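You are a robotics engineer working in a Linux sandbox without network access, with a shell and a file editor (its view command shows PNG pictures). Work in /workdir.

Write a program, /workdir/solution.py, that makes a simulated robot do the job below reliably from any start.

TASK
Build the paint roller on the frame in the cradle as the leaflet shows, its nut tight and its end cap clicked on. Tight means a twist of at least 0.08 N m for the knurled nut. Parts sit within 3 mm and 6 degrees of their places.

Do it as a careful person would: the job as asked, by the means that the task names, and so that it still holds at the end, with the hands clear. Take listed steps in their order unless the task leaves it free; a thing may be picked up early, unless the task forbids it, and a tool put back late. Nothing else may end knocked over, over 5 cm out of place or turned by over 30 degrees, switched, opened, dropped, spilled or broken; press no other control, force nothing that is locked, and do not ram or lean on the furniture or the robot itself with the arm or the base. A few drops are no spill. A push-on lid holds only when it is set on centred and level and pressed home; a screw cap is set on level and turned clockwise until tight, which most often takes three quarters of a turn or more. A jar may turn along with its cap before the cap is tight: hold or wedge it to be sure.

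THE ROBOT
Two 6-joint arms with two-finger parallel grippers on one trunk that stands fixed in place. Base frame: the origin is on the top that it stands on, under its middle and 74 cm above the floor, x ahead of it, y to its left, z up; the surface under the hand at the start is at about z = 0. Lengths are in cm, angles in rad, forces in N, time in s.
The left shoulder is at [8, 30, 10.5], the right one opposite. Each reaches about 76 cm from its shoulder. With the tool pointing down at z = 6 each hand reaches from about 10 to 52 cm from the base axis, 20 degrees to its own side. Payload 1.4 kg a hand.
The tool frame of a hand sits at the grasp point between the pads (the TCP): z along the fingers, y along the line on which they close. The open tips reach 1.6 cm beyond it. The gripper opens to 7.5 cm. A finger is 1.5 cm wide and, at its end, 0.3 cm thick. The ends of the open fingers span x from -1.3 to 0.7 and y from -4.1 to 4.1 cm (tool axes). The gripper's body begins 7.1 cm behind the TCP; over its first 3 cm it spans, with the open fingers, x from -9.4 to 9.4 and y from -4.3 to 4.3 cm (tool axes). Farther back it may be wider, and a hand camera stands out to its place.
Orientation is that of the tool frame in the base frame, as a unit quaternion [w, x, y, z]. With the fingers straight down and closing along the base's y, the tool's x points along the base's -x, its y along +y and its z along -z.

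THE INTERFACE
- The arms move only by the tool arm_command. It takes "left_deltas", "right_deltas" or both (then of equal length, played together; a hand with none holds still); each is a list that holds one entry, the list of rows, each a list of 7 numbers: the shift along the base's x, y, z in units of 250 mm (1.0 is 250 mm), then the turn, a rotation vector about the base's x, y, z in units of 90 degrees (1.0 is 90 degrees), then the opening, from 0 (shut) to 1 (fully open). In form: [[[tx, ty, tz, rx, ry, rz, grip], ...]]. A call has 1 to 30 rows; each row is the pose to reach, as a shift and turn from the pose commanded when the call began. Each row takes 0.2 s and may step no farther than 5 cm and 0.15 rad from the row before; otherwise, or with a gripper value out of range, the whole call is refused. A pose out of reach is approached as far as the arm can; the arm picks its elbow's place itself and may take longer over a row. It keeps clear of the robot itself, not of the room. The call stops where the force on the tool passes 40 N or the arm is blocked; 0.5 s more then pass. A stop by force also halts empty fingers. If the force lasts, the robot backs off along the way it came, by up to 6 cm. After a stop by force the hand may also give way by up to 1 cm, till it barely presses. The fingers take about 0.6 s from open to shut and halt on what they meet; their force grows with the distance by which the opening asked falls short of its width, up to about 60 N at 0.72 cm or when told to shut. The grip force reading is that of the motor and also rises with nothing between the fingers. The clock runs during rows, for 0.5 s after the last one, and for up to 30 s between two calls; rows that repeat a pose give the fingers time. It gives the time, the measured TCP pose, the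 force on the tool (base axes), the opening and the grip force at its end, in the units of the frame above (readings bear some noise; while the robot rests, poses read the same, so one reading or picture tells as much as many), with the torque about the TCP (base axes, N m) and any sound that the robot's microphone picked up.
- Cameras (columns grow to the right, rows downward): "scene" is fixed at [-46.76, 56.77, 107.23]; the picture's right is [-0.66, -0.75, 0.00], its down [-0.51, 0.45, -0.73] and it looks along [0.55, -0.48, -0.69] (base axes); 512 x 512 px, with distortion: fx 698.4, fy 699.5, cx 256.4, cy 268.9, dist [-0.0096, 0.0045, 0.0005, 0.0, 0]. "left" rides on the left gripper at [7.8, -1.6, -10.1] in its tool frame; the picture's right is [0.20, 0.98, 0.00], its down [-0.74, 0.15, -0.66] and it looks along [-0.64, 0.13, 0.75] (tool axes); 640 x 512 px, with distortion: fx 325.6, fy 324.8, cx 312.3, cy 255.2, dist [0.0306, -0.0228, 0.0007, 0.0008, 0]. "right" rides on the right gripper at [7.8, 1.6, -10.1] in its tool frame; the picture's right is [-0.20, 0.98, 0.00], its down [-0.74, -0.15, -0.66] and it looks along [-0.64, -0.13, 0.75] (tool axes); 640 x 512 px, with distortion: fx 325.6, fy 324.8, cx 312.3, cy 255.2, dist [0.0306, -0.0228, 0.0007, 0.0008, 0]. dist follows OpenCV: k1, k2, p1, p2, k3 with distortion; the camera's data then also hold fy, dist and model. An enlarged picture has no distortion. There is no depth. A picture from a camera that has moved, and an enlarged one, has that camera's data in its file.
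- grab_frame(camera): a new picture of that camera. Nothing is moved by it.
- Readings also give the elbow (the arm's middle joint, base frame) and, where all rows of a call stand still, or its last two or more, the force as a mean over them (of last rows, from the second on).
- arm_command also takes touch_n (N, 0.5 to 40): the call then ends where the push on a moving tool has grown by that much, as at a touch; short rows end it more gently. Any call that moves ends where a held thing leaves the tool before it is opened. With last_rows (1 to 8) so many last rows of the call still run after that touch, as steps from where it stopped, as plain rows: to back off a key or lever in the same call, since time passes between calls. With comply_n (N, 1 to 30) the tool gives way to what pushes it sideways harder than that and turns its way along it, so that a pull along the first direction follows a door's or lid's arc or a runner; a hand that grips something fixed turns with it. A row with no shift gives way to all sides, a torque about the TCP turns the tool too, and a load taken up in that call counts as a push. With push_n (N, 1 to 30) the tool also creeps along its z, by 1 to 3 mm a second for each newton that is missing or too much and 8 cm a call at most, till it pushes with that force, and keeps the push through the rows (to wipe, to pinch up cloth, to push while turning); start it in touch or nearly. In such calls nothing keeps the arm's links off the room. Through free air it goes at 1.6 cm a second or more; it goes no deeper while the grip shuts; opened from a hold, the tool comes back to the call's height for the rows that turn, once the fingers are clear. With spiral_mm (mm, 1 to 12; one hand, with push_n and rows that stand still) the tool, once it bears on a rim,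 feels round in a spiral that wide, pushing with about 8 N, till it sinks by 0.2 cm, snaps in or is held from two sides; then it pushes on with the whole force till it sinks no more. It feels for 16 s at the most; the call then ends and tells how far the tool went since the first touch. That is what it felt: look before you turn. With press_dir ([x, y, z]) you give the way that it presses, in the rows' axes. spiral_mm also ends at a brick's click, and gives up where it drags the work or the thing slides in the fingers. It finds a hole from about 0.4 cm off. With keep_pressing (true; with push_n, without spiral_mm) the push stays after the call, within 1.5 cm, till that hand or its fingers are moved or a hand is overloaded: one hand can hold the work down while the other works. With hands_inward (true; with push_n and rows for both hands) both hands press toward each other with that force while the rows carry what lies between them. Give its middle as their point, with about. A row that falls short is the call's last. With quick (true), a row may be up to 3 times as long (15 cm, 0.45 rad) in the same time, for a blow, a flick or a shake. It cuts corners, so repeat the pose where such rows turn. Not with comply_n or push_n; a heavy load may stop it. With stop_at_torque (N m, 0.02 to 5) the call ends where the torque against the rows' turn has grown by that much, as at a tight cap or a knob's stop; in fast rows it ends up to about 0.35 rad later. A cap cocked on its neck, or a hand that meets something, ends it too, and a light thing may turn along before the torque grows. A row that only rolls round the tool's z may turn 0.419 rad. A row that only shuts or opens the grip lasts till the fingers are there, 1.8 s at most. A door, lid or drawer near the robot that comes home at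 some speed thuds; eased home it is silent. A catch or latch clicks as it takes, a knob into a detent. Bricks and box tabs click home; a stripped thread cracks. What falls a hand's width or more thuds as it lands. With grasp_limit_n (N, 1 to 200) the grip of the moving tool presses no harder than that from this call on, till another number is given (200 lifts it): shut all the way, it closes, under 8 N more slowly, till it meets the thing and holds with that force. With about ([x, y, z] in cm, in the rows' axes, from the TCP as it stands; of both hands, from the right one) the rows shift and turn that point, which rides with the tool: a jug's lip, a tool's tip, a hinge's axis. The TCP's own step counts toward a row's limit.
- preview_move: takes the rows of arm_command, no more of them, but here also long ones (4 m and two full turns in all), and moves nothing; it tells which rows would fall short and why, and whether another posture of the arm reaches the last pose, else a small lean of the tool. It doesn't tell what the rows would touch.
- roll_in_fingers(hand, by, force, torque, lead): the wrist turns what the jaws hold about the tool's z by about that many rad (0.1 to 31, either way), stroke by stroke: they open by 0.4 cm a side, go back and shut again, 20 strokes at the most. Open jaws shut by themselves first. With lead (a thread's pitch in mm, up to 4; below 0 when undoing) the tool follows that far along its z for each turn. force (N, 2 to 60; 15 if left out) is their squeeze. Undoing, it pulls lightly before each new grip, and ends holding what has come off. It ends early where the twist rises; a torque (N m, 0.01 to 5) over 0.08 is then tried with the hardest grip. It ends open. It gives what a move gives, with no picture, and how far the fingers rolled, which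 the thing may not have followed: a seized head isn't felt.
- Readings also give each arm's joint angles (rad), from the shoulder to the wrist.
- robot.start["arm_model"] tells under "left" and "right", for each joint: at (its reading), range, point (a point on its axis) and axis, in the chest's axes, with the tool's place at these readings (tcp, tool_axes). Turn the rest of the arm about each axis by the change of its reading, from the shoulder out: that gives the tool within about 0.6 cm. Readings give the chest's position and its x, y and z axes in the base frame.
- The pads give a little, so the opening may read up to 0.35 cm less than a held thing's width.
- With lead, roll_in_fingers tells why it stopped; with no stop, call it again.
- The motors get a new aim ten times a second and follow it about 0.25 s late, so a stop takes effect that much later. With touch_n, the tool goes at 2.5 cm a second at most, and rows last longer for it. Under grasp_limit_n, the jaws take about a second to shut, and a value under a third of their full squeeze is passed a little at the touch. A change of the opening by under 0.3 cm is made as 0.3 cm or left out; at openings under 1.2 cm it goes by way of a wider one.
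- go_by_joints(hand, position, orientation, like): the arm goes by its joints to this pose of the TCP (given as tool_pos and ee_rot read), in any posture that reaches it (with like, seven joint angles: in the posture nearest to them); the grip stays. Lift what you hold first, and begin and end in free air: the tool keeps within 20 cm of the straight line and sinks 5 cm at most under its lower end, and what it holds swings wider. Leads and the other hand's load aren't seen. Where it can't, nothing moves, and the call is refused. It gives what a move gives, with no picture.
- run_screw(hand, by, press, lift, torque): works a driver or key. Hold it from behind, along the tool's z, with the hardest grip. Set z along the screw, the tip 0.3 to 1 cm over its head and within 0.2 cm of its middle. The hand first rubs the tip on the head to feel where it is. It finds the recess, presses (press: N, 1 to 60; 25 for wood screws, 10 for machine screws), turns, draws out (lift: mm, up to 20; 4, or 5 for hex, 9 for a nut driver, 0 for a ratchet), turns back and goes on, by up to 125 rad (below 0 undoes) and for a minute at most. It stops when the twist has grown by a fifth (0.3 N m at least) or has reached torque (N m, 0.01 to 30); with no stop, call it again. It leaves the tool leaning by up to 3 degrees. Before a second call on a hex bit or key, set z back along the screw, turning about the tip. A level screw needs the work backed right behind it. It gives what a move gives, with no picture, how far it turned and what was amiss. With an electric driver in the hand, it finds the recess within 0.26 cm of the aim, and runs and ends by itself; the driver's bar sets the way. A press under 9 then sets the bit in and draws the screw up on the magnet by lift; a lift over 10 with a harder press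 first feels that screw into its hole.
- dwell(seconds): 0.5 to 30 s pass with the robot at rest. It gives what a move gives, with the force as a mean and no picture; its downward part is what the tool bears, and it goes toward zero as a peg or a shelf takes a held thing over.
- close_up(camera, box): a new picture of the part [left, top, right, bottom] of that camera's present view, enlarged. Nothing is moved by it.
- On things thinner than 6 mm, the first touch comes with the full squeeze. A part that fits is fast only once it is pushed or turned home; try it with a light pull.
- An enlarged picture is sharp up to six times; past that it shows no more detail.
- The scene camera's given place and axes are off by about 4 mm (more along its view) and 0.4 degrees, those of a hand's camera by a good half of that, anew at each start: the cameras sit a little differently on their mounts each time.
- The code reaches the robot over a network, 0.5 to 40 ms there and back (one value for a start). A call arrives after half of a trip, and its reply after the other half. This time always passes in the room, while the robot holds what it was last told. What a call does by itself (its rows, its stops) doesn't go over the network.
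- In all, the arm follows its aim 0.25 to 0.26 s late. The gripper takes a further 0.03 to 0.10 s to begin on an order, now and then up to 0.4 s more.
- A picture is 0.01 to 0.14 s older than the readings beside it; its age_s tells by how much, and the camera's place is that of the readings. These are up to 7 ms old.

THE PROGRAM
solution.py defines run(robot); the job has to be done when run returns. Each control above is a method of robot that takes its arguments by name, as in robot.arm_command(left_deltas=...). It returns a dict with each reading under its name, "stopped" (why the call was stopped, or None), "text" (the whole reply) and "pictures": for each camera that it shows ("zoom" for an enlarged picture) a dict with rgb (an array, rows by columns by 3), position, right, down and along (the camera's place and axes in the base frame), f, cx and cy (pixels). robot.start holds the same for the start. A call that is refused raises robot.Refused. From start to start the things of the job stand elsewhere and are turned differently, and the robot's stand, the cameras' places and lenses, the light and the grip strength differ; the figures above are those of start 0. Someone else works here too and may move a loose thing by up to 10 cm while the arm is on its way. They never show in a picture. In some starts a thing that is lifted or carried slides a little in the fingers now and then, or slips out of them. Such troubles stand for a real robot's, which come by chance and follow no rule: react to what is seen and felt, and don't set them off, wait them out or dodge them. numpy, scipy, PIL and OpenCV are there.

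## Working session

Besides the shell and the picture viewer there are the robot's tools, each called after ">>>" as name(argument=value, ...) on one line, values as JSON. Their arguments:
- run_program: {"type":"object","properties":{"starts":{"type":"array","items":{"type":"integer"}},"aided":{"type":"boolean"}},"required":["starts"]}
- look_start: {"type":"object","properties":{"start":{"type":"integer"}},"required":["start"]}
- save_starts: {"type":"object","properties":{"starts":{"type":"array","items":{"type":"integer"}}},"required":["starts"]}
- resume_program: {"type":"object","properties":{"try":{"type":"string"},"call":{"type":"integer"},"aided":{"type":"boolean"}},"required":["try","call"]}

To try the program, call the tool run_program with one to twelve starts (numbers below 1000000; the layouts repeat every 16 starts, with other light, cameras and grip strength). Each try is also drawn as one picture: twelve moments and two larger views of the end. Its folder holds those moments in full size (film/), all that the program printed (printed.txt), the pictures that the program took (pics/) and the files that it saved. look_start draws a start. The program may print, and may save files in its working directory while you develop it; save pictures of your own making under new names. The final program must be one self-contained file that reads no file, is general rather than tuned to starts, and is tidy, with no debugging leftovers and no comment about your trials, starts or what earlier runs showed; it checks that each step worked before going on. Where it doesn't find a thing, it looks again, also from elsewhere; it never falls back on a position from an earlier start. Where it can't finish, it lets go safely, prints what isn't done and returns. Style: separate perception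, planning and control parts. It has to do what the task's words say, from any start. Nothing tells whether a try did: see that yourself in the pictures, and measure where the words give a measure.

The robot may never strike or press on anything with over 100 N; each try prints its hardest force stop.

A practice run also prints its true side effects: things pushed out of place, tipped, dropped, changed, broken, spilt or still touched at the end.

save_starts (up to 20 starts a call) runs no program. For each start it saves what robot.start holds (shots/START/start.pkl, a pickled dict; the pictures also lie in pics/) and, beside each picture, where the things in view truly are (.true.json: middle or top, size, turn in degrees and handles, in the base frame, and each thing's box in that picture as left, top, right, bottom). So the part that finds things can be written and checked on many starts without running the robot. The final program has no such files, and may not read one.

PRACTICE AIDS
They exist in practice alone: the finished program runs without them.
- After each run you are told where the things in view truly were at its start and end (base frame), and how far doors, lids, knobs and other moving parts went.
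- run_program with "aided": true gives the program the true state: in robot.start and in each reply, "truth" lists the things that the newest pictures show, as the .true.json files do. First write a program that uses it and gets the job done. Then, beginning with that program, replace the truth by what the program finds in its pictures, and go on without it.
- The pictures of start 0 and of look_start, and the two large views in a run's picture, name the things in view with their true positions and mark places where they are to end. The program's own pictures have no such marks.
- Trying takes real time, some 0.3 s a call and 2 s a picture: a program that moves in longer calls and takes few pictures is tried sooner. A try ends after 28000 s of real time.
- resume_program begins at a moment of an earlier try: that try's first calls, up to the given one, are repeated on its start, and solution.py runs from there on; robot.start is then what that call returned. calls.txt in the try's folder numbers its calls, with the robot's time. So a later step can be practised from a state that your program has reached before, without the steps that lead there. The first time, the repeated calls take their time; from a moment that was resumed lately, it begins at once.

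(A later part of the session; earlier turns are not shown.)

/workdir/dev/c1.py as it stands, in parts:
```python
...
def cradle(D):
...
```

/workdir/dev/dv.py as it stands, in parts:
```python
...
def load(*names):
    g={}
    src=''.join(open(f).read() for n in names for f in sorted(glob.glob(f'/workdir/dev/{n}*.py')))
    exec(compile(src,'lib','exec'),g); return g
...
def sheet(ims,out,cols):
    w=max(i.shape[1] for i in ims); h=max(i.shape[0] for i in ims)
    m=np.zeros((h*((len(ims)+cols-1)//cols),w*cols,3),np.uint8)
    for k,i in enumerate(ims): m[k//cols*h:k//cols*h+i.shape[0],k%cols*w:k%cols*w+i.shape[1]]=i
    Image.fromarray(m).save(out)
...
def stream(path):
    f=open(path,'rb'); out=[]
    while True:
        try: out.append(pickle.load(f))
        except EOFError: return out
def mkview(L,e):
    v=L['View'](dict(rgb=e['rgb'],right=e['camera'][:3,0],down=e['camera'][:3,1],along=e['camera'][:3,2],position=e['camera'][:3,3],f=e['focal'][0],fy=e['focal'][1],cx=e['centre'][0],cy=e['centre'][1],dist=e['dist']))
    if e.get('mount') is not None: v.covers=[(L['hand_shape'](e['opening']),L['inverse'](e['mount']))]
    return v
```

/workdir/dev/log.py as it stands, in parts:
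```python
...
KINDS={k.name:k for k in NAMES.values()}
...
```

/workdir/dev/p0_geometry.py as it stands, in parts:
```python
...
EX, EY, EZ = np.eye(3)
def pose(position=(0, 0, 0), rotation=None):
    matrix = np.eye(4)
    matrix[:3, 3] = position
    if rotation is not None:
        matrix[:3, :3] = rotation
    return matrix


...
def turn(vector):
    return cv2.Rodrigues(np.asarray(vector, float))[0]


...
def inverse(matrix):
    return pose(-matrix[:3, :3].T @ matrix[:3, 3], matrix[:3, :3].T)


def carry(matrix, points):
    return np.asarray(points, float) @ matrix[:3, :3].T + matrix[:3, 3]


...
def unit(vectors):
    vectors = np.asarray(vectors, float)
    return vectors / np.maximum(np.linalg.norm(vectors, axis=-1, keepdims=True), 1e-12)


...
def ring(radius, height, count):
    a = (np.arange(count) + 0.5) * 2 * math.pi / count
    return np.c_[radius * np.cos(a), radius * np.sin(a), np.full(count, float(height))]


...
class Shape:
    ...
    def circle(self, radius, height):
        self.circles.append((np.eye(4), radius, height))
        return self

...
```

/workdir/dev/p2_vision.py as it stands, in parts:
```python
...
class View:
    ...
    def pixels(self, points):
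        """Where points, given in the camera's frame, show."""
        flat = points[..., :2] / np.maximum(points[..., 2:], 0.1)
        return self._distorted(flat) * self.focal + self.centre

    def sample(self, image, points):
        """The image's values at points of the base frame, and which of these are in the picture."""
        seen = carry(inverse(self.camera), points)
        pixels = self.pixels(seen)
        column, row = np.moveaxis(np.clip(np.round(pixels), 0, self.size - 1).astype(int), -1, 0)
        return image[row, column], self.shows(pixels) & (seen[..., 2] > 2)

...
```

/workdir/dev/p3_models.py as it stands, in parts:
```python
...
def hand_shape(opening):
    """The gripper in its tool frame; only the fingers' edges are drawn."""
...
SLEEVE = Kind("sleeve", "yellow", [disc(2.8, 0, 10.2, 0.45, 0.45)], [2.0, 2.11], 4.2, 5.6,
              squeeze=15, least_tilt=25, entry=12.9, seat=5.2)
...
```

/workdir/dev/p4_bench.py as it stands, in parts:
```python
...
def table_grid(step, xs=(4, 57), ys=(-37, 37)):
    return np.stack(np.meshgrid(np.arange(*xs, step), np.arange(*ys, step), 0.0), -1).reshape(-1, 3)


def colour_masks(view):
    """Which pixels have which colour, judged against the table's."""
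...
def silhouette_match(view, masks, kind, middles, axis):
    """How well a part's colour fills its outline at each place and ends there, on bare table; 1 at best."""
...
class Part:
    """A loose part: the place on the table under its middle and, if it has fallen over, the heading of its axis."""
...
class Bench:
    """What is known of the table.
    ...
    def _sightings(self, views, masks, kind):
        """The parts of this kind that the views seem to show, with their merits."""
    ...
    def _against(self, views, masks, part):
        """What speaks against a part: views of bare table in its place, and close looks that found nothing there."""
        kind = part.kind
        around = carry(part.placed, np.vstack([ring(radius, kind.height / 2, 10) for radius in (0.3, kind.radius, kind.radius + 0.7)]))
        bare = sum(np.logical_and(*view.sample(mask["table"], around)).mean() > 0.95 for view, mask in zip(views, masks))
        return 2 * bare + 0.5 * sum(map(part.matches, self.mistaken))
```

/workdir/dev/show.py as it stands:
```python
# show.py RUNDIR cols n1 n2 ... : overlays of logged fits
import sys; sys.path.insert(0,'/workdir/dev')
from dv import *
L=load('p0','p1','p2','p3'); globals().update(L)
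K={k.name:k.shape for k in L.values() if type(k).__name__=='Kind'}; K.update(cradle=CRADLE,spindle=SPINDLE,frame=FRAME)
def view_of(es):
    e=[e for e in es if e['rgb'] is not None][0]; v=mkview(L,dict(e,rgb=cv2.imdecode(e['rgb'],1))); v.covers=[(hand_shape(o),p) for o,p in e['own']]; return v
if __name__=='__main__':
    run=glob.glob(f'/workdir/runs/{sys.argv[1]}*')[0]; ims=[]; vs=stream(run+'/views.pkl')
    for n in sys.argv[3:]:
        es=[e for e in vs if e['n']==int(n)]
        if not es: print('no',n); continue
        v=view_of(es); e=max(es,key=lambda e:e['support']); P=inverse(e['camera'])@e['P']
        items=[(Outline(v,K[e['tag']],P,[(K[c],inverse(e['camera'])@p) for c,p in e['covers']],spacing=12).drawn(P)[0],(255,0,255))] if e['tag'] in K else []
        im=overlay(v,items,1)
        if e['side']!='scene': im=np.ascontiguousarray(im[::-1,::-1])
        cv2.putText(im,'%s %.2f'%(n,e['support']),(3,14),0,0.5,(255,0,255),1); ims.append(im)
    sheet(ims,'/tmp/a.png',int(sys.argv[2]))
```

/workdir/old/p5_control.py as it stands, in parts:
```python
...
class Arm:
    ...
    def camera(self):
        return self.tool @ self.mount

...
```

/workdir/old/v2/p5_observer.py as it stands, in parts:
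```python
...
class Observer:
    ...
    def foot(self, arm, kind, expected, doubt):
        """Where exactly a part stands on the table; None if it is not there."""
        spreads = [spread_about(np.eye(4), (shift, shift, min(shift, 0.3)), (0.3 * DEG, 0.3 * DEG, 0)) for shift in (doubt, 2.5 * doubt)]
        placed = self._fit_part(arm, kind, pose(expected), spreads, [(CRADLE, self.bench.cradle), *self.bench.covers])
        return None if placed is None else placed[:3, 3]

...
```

View /tmp/a.png

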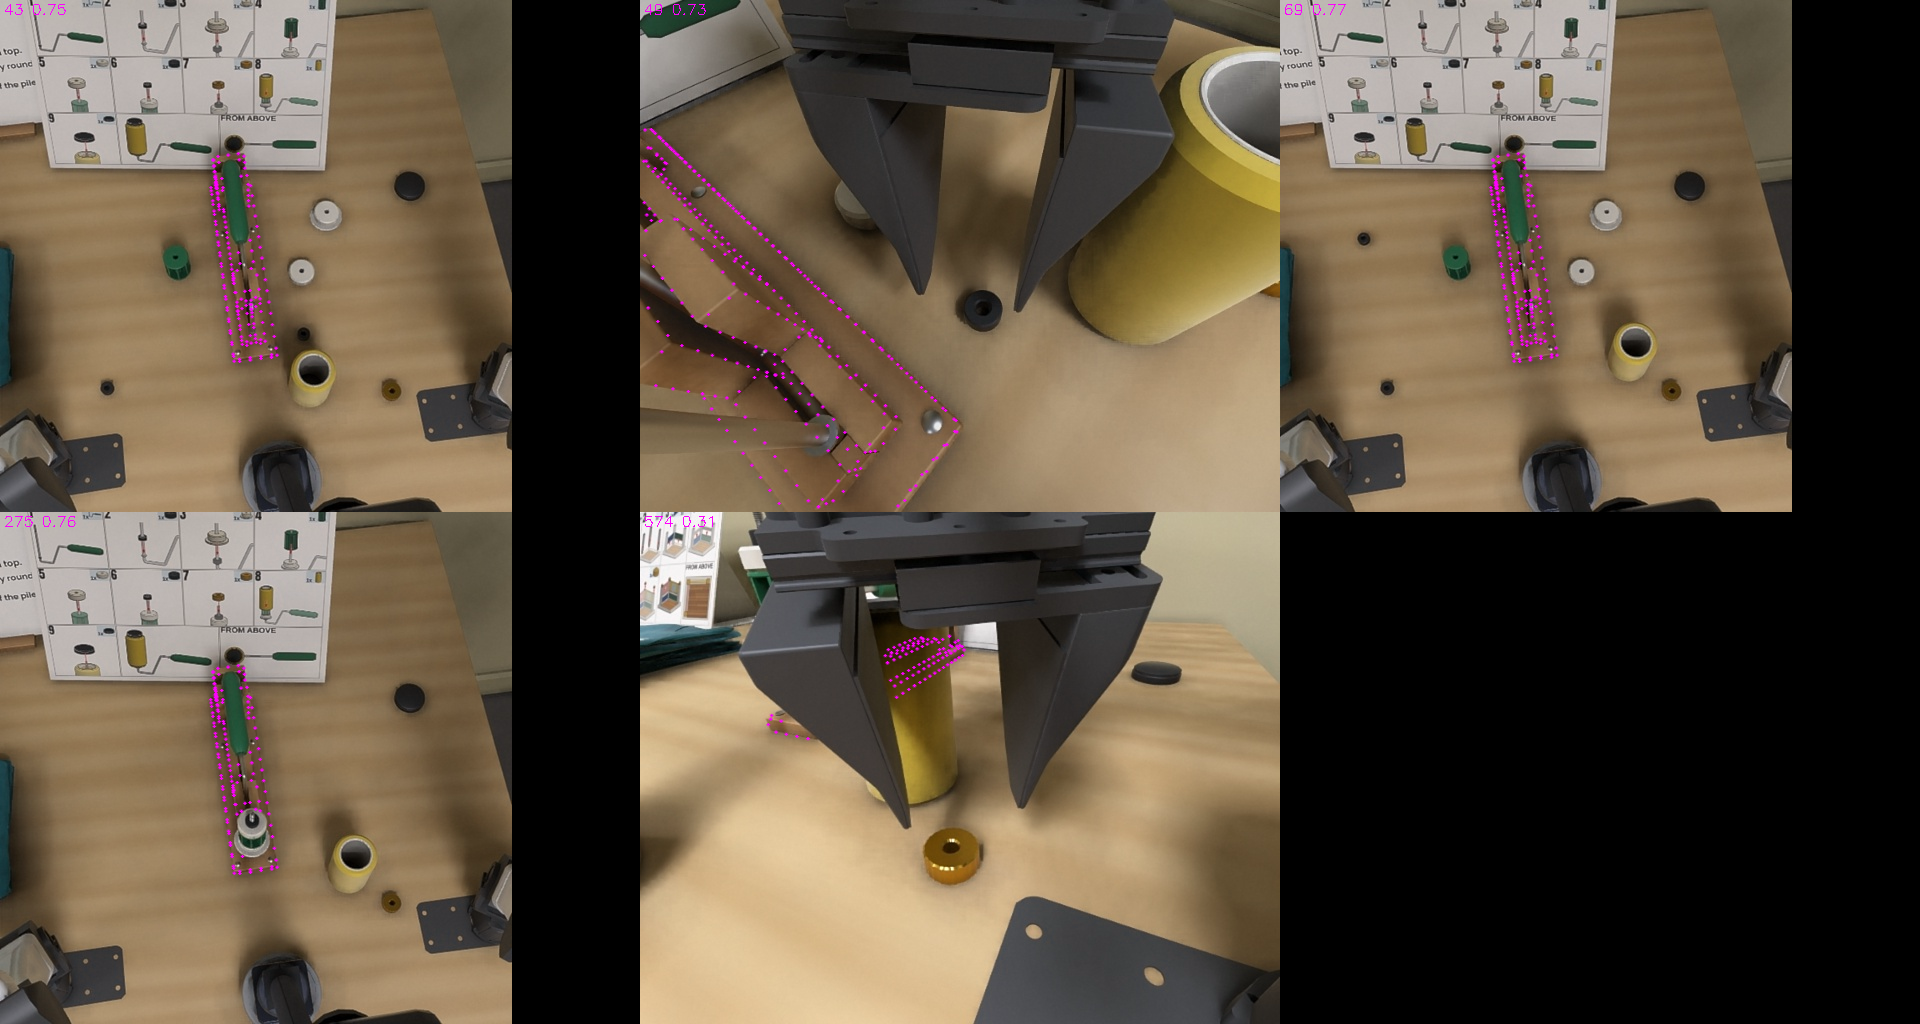

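```bash
cd /workdir && cat dev/m9.py; cat > dev/m13.py <<'EOF'
# masks of logged views: run:n ... (crop around the table)
import sys; sys.path.insert(0,'/workdir/dev')
from dv import *
L=load('p0','p1','p2','p3','p4'); globals().update(L); ims=[]
for a in sys.argv[2:]:
    r,n=a.split(':'); run=glob.glob(f'/workdir/runs/{r}')[0]; e=[e for e in stream(run+'/views.pkl') if e['n']==int(n)][0]
    v=mkview(L,dict(e,rgb=cv2.imdecode(e['rgb'],1))); v.covers=[(hand_shape(o),p) for o,p in e['own']]
    m=colour_masks(v); o=np.full(v.rgb.shape,(255,0,255),np.uint8)
    for k,c in dict(table=(150,110,70),black=(0,0,0),white=(255,255,255),green=(0,160,0),yellow=(255,230,0)).items(): o[m[k]]=c
    ims+=[v.rgb.astype(np.uint8),o]
sheet(ims,'/tmp/a.png',int(sys.argv[1]))
EOF
python3 dev/m13.py 4 028_start2:69 028_start2:1150 028_start2:49 028_start2:574
```

```text
# masks and best match for one kind in logged views: RUN kind x y n...
import sys; sys.path.insert(0,'/workdir/dev')
from dv import *
import show
L=load('p0','p1','p2','p3','p4'); globals().update(L)
run=glob.glob(f'/workdir/runs/{sys.argv[1]}*')[0]; vs=stream(run+'/views.pkl'); kind=L[sys.argv[2]]; x,y=map(float,sys.argv[3:5]); ims=[]
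b=pickle.load(open(sorted(glob.glob(run+'/state_*.pkl'))[0],'rb'))['bench']
for n in sys.argv[5:]:
    es=[e for e in vs if e['n']==int(n)]
    if not es: print('no',n); continue
    e=es[0]; v=mkview(L,dict(e,rgb=cv2.imdecode(e['rgb'],1))); v.covers=[(hand_shape(o),p) for o,p in e['own']]; v.camera=b['cradle']@inverse(e['P'])@v.camera
    m=colour_masks(v); feet=table_grid(0.3,(x-2,x+2),(y-2,y+2)); s=silhouette_match(v,m,kind,feet+kind.height/2*EZ,EZ); print(n,s.max().round(2),feet[s.argmax()])
    im=v.rgb.astype(np.uint8); o=im.copy()//2
    for c,col in dict(table=(90,60,30),yellow=(255,255,0),green=(0,255,0),black=(0,0,255),white=(255,255,255)).items(): o[m[c]]=col
    px=v.pixels(carry(inverse(v.camera),kind.hull.corners+feet[s.argmax()]))
    for p in px: cv2.circle(o,tuple(np.int32(p)),1,(255,0,255),-1)
    ims.append(np.vstack([im,o]))
sheet(ims,'/tmp/a.png',len(ims))
```

View /tmp/a.png

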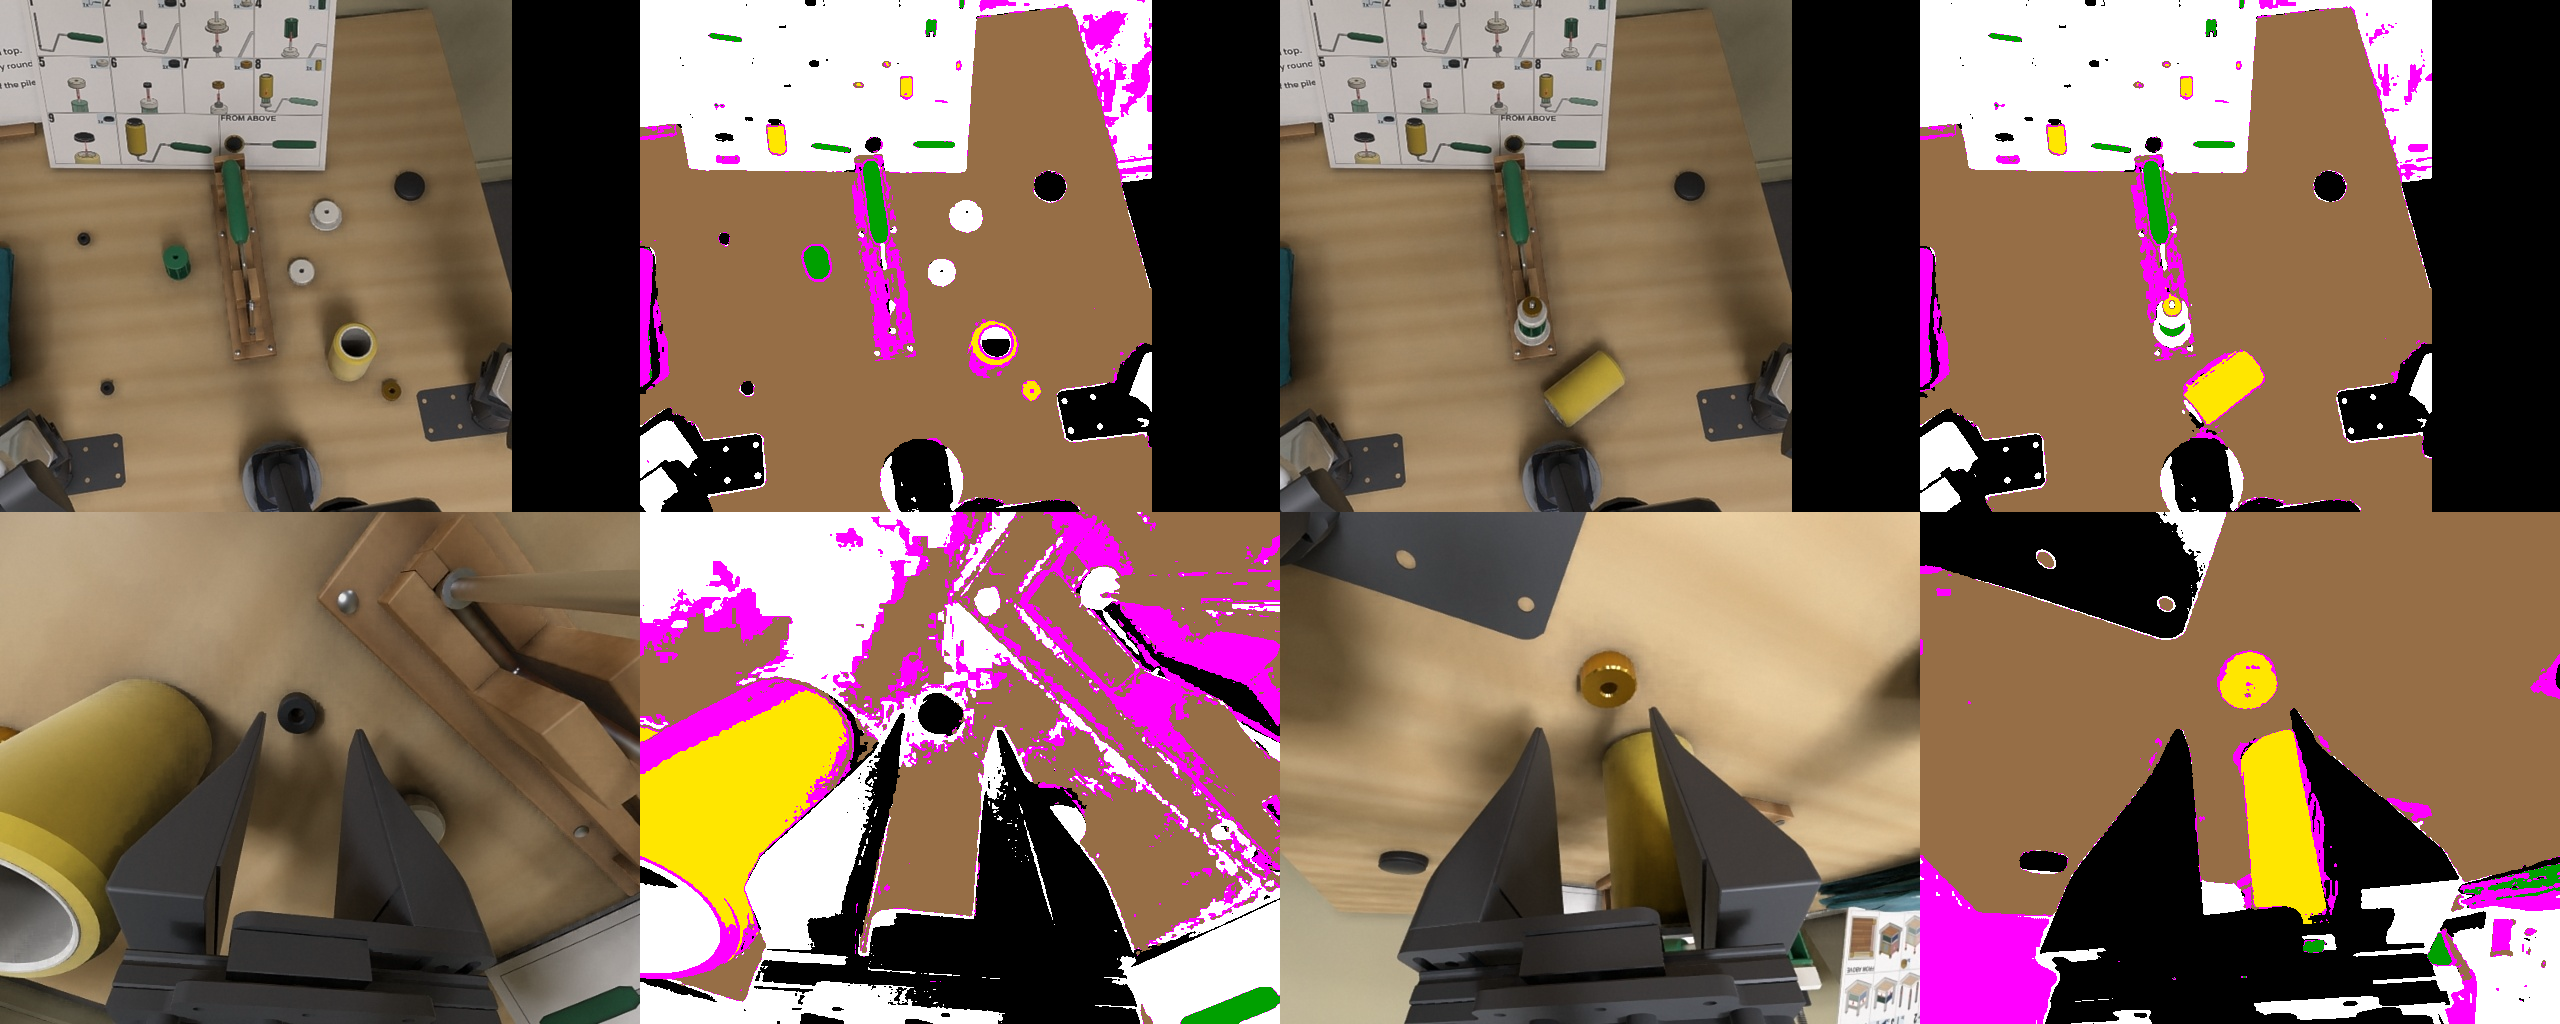

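```bash
cd /workdir; ls runs/028_start15/pics | grep png | awk -F_ '$1>=170 && $1<=216' | tr '\n' ' '; python3 - <<'EOF'
import sys; sys.path.insert(0,'/workdir/dev')
from dv import *
vs=stream('/workdir/runs/028_start15/views.pkl'); ims=[]
for n in (173,177,180,208,212,215):
    e=[e for e in vs if e['n']==n and e['rgb'] is not None]
    if e: ims.append(np.ascontiguousarray(cv2.imdecode(e[0]['rgb'],1)[::-1,::-1])); print(n,e[0]['tag'],[round(x['support'],2) for x in vs if x['n']==n])
sheet(ims,'/tmp/a.png',3)
EOF
```

```text
170_zoom.png 172_right.png 174_right.png 177_right.png 178_zoom.png 189_right.png 190_zoom.png 191_zoom.png 194_zoom.png 200_right.png 201_zoom.png 203_zoom.png 206_zoom.png 209_zoom.png 173 plain hub [0.89, 0.9]
177 plain hub [0.84, 0.84]
180 plain hub [0.75, 0.74]
208 plain hub [0.95, 0.96]
212 plain hub [0.91, 0.91]
215 plain hub [0.93, 0.92]
```

View /tmp/a.png

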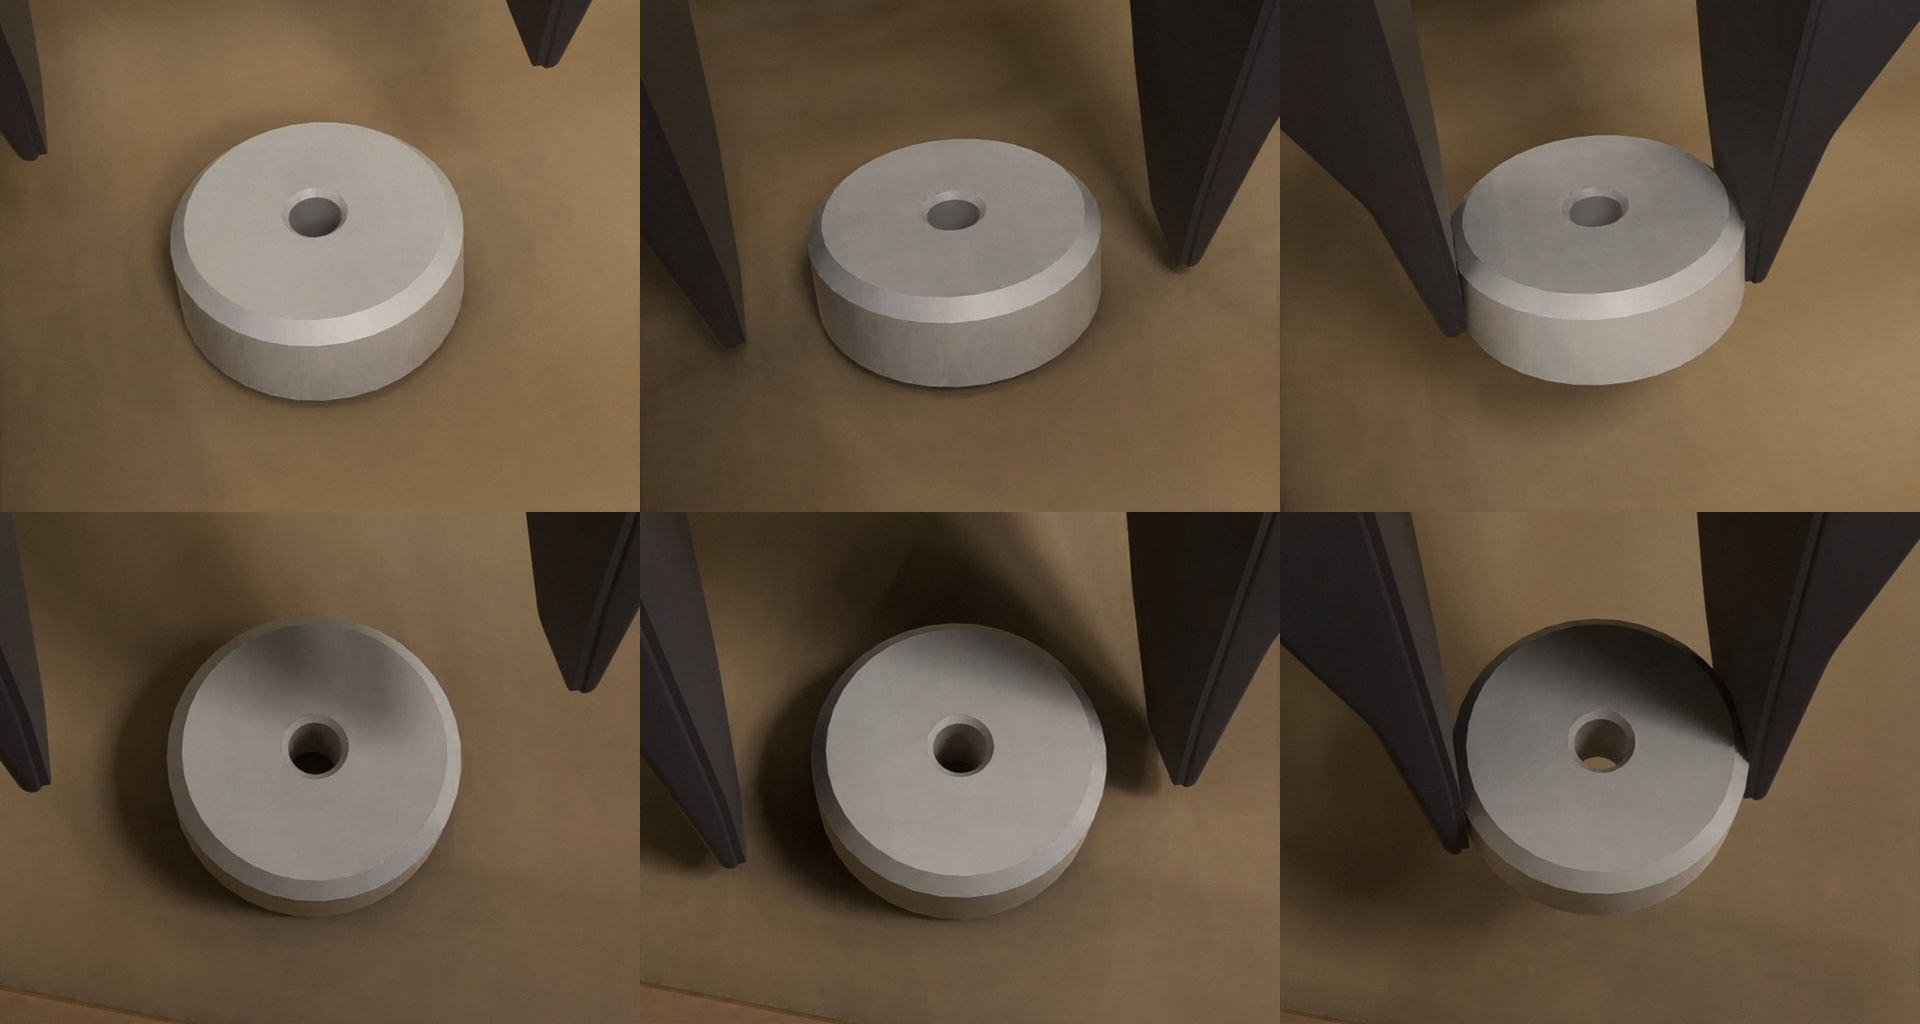

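```bash
cd /workdir && cat > dev/ds.py <<'EOF'
# regression set of logged wide views with truth -> /workdir/ds.pkl
import sys; sys.path.insert(0,'/workdir/dev')
from dv import *
L=load('p0'); globals().update(L)
NAMES={'spindle collar':'collar','flanged roller hub':'flanged hub','roller cage':'cage','plain roller hub':'plain hub','knurled nut':'nut','roller sleeve':'sleeve','roller end cap':'end cap'}
D=[]
for run in sorted(sum((glob.glob(f'/workdir/runs/{p}*') for p in sys.argv[1:]),[])):
    S=sorted((pickle.load(open(f,'rb')) for f in glob.glob(run+'/state_*.pkl')),key=lambda d:d['n'])
    if not S: continue
    C=stream(run+'/calls.pkl'); b=S[0]['bench']; fr=[t for c in C for t in c[2].get('truth') or [] if 'frame' in t['name']]
    if not fr: continue
    W=b['cradle']@inverse(pose([round(fr[0]['centre'][0]-.2)+.2-11.2,1,0])); off=0 if S[0]['n']<100 else S[0]['n']
    for e in stream(run+'/views.pkl'):
        if e['tag']!='cradle' or e['rgb'] is None or e['n']<S[0]['n']: continue
        c=C[e['n']-1-off]; T=c[2].get('truth') or []
        if e['side']!='scene' and (e['own'][0][0]<3.6 or e['camera'][2,3]>0 and np.linalg.norm((e['camera'][:2,3]-b['cradle'][:2,3]))<17 and e['own'][0][0]<7.3): continue
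        st=[s for s in S if s['n']<=e['n']][-1]
        D.append(dict(id=run[11+3:]+':%d'%e['n'],side=e['side'],rgb=e['rgb'],camera=b['cradle']@inverse(e['P'])@e['camera'] if e['support']>.55 else e['camera'],reg=e['support']>.55,
            focal=e['focal'],centre=e['centre'],dist=e['dist'],own=e['own'],bench=st['bench'],stack=st['stack'],
            truth=[(NAMES[t['name']],carry(W,t['centre']),t.get('tilt') or 0) for t in T if t['name'] in NAMES]))
pickle.dump(D,open('/workdir/ds.pkl','wb')); print(len(D),sum(d['side']=='scene' for d in D),D[0]['id'])
EOF
python3 dev/ds.py 025 027 028 022; cat > dev/m14.py <<'EOF'
import sys; sys.path.insert(0,'/workdir/dev')
from dv import *
L=load('p0','p1','p2','p3','p4'); globals().update(L)
D=pickle.load(open('/workdir/ds.pkl','rb')); seen=set(); ims=[]
for d in D:
    r=d['id'].split(':')[0]; T=[t for t in d['truth'] if t[0]=='sleeve' and abs(t[1][2]-5.1)<.3]
    if d['side']!='scene' or not T or r.split('_')[1] in seen: continue
    seen.add(r.split('_')[1]); v=mkview(L,dict(d,rgb=cv2.imdecode(d['rgb'],1))); c=T[0][1]
    P=table_grid(1.5,(10,46),(-28,28)); col,sh=v.sample(v.smooth,P); table=np.median(col[sh&(col[:,0]>1.25*col[:,2]+4)&(col[:,0]>col[:,1])],0)
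    R,G,B=np.log((v.smooth+8)/(table+8)).transpose(2,0,1); im=np.dstack([R-G,B-G,G])
    e=unit((v.camera[:3,3]-c)*[1,1,0]); wall=v.sample(im,np.array([c+2.7*(turn(a*EZ)@e)+z*EZ for a in(-.8,-.4,0,.4,.8) for z in(-3,-1,1,3)]))[0]; top=v.sample(im,ring(2.5,5,12)+c)[0]
    tb=v.sample(im,P[sh&(col[:,0]>1.25*col[:,2]+4)])[0]
    print(r,c[:2].round(0),'wall',np.median(wall,0).round(2),'top',np.median(top,0).round(2),'table warm',np.percentile(tb[:,0],[2,90]).round(2),'cool',np.percentile(tb[:,1],[2,90]).round(2))
    u,w=v.pixels(carry(inverse(v.camera),c)).astype(int); ims.append(cv2.resize(np.pad(v.rgb.astype(np.uint8),((50,50),(50,50),(0,0)))[w:w+100,u:u+100],None,fx=2,fy=2))
sheet(ims,'/tmp/a.png',8)
EOF
python3 dev/m14.py
```

```text
691 203 022_start0:28
022_start0 [27. 20.] wall [-0.03 -0.28  0.15] top [-0.17  0.34  0.39] table warm [-0.09  0.05] cool [-0.24  0.04]
022_start11 [45. 16.] wall [-0.04 -0.17  0.05] top [-0.04 -0.36  0.03] table warm [-0.03  0.03] cool [-0.09  0.03]
022_start2 [12. -5.] wall [-0.06 -0.04  0.16] top [-0.03 -0.4   0.13] table warm [-0.04  0.03] cool [-0.09  0.04]
022_start7 [17. 16.] wall [-0.05 -0.05  0.11] top [-0.04 -0.31  0.16] table warm [-0.05  0.03] cool [-0.1   0.04]
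025_start1 [16. 24.] wall [ 0.   -0.56 -0.01] top [-0.07 -0.17  0.28] table warm [-0.08  0.04] cool [-0.4   0.05]
025_start10 [12.  9.] wall [-0.07 -0.03  0.15] top [-0.05 -0.38  0.17] table warm [-0.06  0.03] cool [-0.12  0.03]
025_start3 [15. 11.] wall [-0.08  0.02  0.2 ] top [-0.05 -0.42  0.15] table warm [-0.08  0.02] cool [-0.1   0.03]
025_start5 [23. 25.] wall [-0.06 -0.01  0.2 ] top [-0.05 -0.37  0.  ] table warm [-0.03  0.03] cool [-0.14  0.04]
025_start6 [17. 23.] wall [-0.04 -0.12  0.07] top [-0.04 -0.4   0.16] table warm [-0.06  0.02] cool [-0.09  0.03]
025_start8 [41. 24.] wall [ 0.   -0.53 -0.02] top [-0.04 -0.21  0.05] table warm [-0.03  0.06] cool [-0.37  0.03]
025_start9 [29. 26.] wall [-0.03 -0.23  0.02] top [-0.16  0.33 -0.99] table warm [-0.08  0.04] cool [-0.29  0.03]
028_start12 [13.  7.] wall [-0.02 -0.38  0.04] top [-0.05 -0.31  0.18] table warm [-0.07  0.05] cool [-0.36  0.04]
028_start13 [37. 16.] wall [ 0.01 -0.52 -0.07] top [-0.04 -0.27  0.09] table warm [-0.07  0.09] cool [-0.49  0.04]
028_start14 [17. 19.] wall [-0.17  0.33  0.4 ] top [-0.18  0.36  0.6 ] table warm [-0.1   0.06] cool [-0.2   0.03]
028_start15 [40. 12.] wall [-0.04 -0.2   0.04] top [-0.03 -0.34  0.01] table warm [-0.03  0.03] cool [-0.1   0.03]
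028_start4 [30. 11.] wall [ 0.   -0.41 -0.05] top [-0.03 -0.27  0.05] table warm [-0.06  0.05] cool [-0.43  0.06]
```

View /tmp/a.png

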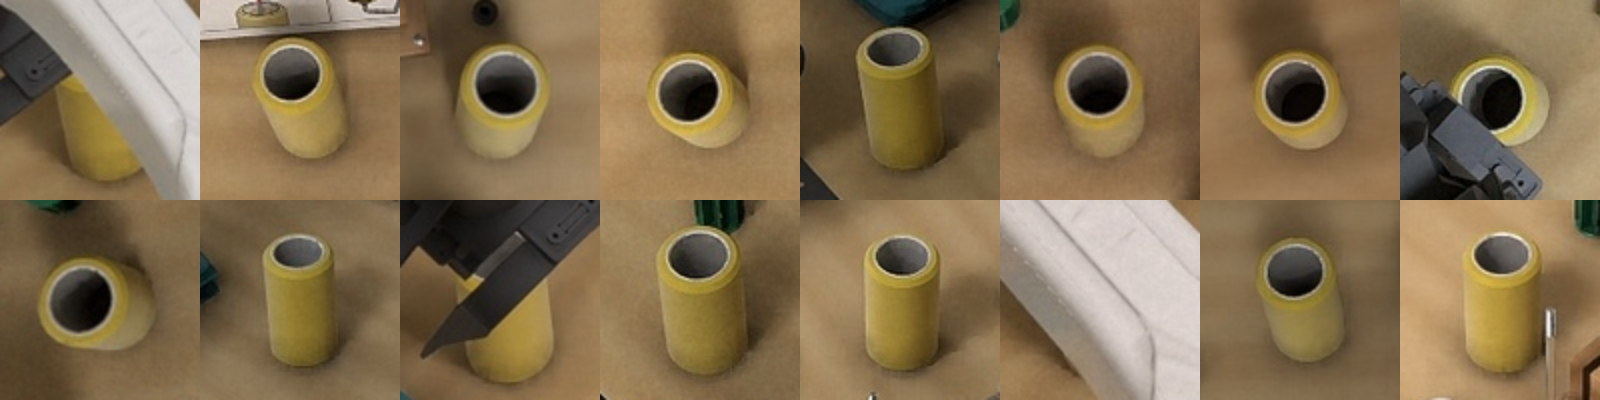

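```bash
cd /workdir && cat > dev/m15.py <<'EOF'
# finder regression: m15.py SIDE STRIDE KINDS
import sys; sys.path.insert(0,'/workdir/dev')
from dv import *
L=load('p0','p1','p2','p3','p4'); globals().update(L); K={k.name:k for k in L.values() if type(k).__name__=='Kind'}
D=[d for d in pickle.load(open('/workdir/ds.pkl','rb')) if d['side']==sys.argv[1]][::int(sys.argv[2])]
kinds=[L[k] for k in sys.argv[3].split(',')] if len(sys.argv)>3 else list(K.values()); R={k:([],[],[]) for k in kinds}; t0=time.time()
for d in D:
    v=mkview(L,dict(d,rgb=cv2.imdecode(d['rgb'],1))); v.covers=[(hand_shape(o),p) for o,p in d['own']]
    b=Bench(); vars(b).update(d['bench']); b.stack=[(K[k],z) for k,z in d['stack']]; m=colour_masks(v)
    for k in kinds:
        S=b._sightings([v],[m],k); T=[t for t in d['truth'] if t[0]==k.name and t[1][2]<k.height/2+.3 and math.dist(t[1][:2],b.cradle[:2,3])>2]
        for t in T:
            lying=60<t[2]<120; near=[s[0] for s in S if math.dist(s[1].foot[:2],t[1][:2])<1.5 and (s[1].lying is not None)==lying]
            R[k][0].append((max(near,default=0),d['id']+'L'*lying))
            if not lying: R[k][2].append((b._against([v],[m],Part(k,t[1]*[1,1,0])) if not near else 0,d['id']))
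        F=[s for s in S if all(math.dist(s[1].foot[:2],t[1][:2])>k.radius+max(1,k.height/2) for t in T)]
        if F: s=max(F,key=lambda s:s[0]); R[k][1].append((s[0],d['id']+'(%.0f,%.0f%s)'%(*s[1].foot[:2],'' if s[1].lying is None else 'L')))
for k,(T,F,A) in R.items():
    m=np.array([t[0] for t in T]); print(k.name,len(m),'hist',np.histogram(m,[0,.01,.4,.6,.75,.9,1.1])[0],'false',' '.join('%.2f %s'%f for f in sorted(F)[::-1][:3]),'n>.6:',sum(f[0]>.6 for f in F),'against',sum(a[0]>.15 for a in A),[a[1] for a in A if a[0]>.15][:3])
    if len(kinds)==1: print('  low',' '.join('%.2f %s'%t for t in T if 0<t[0]<.75 or 'L' in t[1])[:1500])
print('%.2f s/view'%((time.time()-t0)/len(D)))
EOF
python3 dev/m15.py scene 2 & python3 dev/m15.py hand 4 > /tmp/h.txt; wait; cat /tmp/h.txt
```

```text
collar 91 hist [18  0  2  5 15 51] false 0.73 025_start9:30(31,14) 0.60 028_start1:43(26,10) 0.45 025_start9:523(31,14) n>.6: 2 against 0 []
flanged hub 34 hist [ 4  0  1  0  0 29] false 0.94 025_start5:30(41,8) 0.88 025_start6:28(29,-21) 0.88 025_start6:126(29,-21) n>.6: 40 against 0 []
cage 45 hist [ 5  0  0  1  2 37] false 0.80 028_start1:43(27,14L) 0.80 028_start1:133(27,14L) 0.80 027_start5:385(39,-2L) n>.6: 37 against 0 []
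plain hub 53 hist [ 6  0  1  4  5 37] false 0.52 022_start2:373(24,-33) 0.45 022_start2:291(24,-32) 0.40 025_start6:248(20,31) n>.6: 0 against 0 []
nut 76 hist [27  0  0  0  4 45] false 0.29 028_start15:125(39,12) 0.26 025_start6:28(19,22) n>.6: 0 against 0 []
sleeve 93 hist [14  7 11 20 16 25] false 0.52 027_start5:474(30,-3L) 0.52 025_start3:448(32,-4L) 0.52 025_start8:28(44,31L) n>.6: 0 against 0 []
end cap 102 hist [13  2  8  8  8 63] false 0.72 028_start1:551(29,-23) 0.72 028_start1:43(30,-21) 0.72 028_start1:133(30,-21) n>.6: 5 against 0 []
0.38 s/view
collar 125 hist [59  1  9  3  7 46] false 0.47 025_start5:616(14,29) 0.40 028_start13:196(47,33) 0.38 028_start2:1157(38,37) n>.6: 0 against 0 []
flanged hub 56 hist [21  1  2  2  4 26] false 0.70 028_start2:40(29,-7) 0.70 028_start12:41(43,11) 0.70 025_start9:28(25,15) n>.6: 17 against 0 []
cage 61 hist [36  1  0  1  2 21] false 0.59 028_start15:162(29,8L) 0.58 028_start2:40(22,35) 0.58 028_start2:1193(24,30) n>.6: 0 against 0 []
plain hub 66 hist [30  3  3  3  3 24] false 0.53 025_start9:28(36,19) 0.43 028_start15:366(10,30) 0.38 028_start15:40(36,22) n>.6: 0 against 0 []
nut 75 hist [38  1  2  0 11 23] false 0.32 025_start8:28(42,22) n>.6: 0 against 0 []
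sleeve 113 hist [87  1  1  2  6 16] false 0.74 028_start15:366(34,19L) 0.70 025_start0:130(21,10) 0.69 028_start15:534(37,-13L) n>.6: 6 against 0 []
end cap 120 hist [76  1  1  3  6 33] false 0.26 028_start2:1193(12,-5) n>.6: 0 against 0 []
0.38 s/view
```

```bash
cd /workdir && cat > dev/m16.py <<'EOF'
import sys; sys.path.insert(0,'/workdir/dev')
from dv import *
L=load('p0','p1','p2','p3','p4'); globals().update(L)
D=pickle.load(open('/workdir/ds.pkl','rb')); seen=set(); ims=[]; kind=SLEEVE
for d in D:
    r=d['id'].split(':')[0]; T=[t for t in d['truth'] if t[0]=='sleeve' and abs(t[1][2]-5.1)<.3]
    if d['side']!='scene' or not T or r.split('_')[1] in seen or int(d['id'].split(':')[1])<60: continue
    seen.add(r.split('_')[1]); v=mkview(L,dict(d,rgb=cv2.imdecode(d['rgb'],1))); c=T[0][1]; m=colour_masks(v)
    mids=table_grid(0.3,(c[0]-1.5,c[0]+1.5),(c[1]-1.5,c[1]+1.5))+5.1*EZ; s=silhouette_match(v,m,kind,mids,EZ); c=mids[s.argmax()]
    o=np.full(v.rgb.shape,(255,0,255),np.uint8)
    for k,col in dict(table=(150,110,70),black=(0,0,0),white=(255,255,255),green=(0,160,0),yellow=(255,230,0)).items(): o[m[k]]=col
    u,w=v.pixels(carry(inverse(v.camera),c)).astype(int); im=cv2.resize(np.pad(o,((50,50),(50,50),(0,0)))[w:w+100,u:u+100],None,fx=3,fy=3,interpolation=0)
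    for p in v.pixels(carry(inverse(v.camera),np.vstack([ring(2.8,4.65,16),ring(2.8,-4.65,16)])+c)): cv2.circle(im,tuple(np.int32((p-[u,w]+50.5)*3)),2,(0,0,255),-1)
    cv2.putText(im,'%s %.2f'%(d['id'][9:],s.max()),(3,14),0,0.5,(0,255,255),1); ims.append(im)
sheet(ims,'/tmp/a.png',6)
EOF
python3 dev/m16.py
```

```text
(no output)
```

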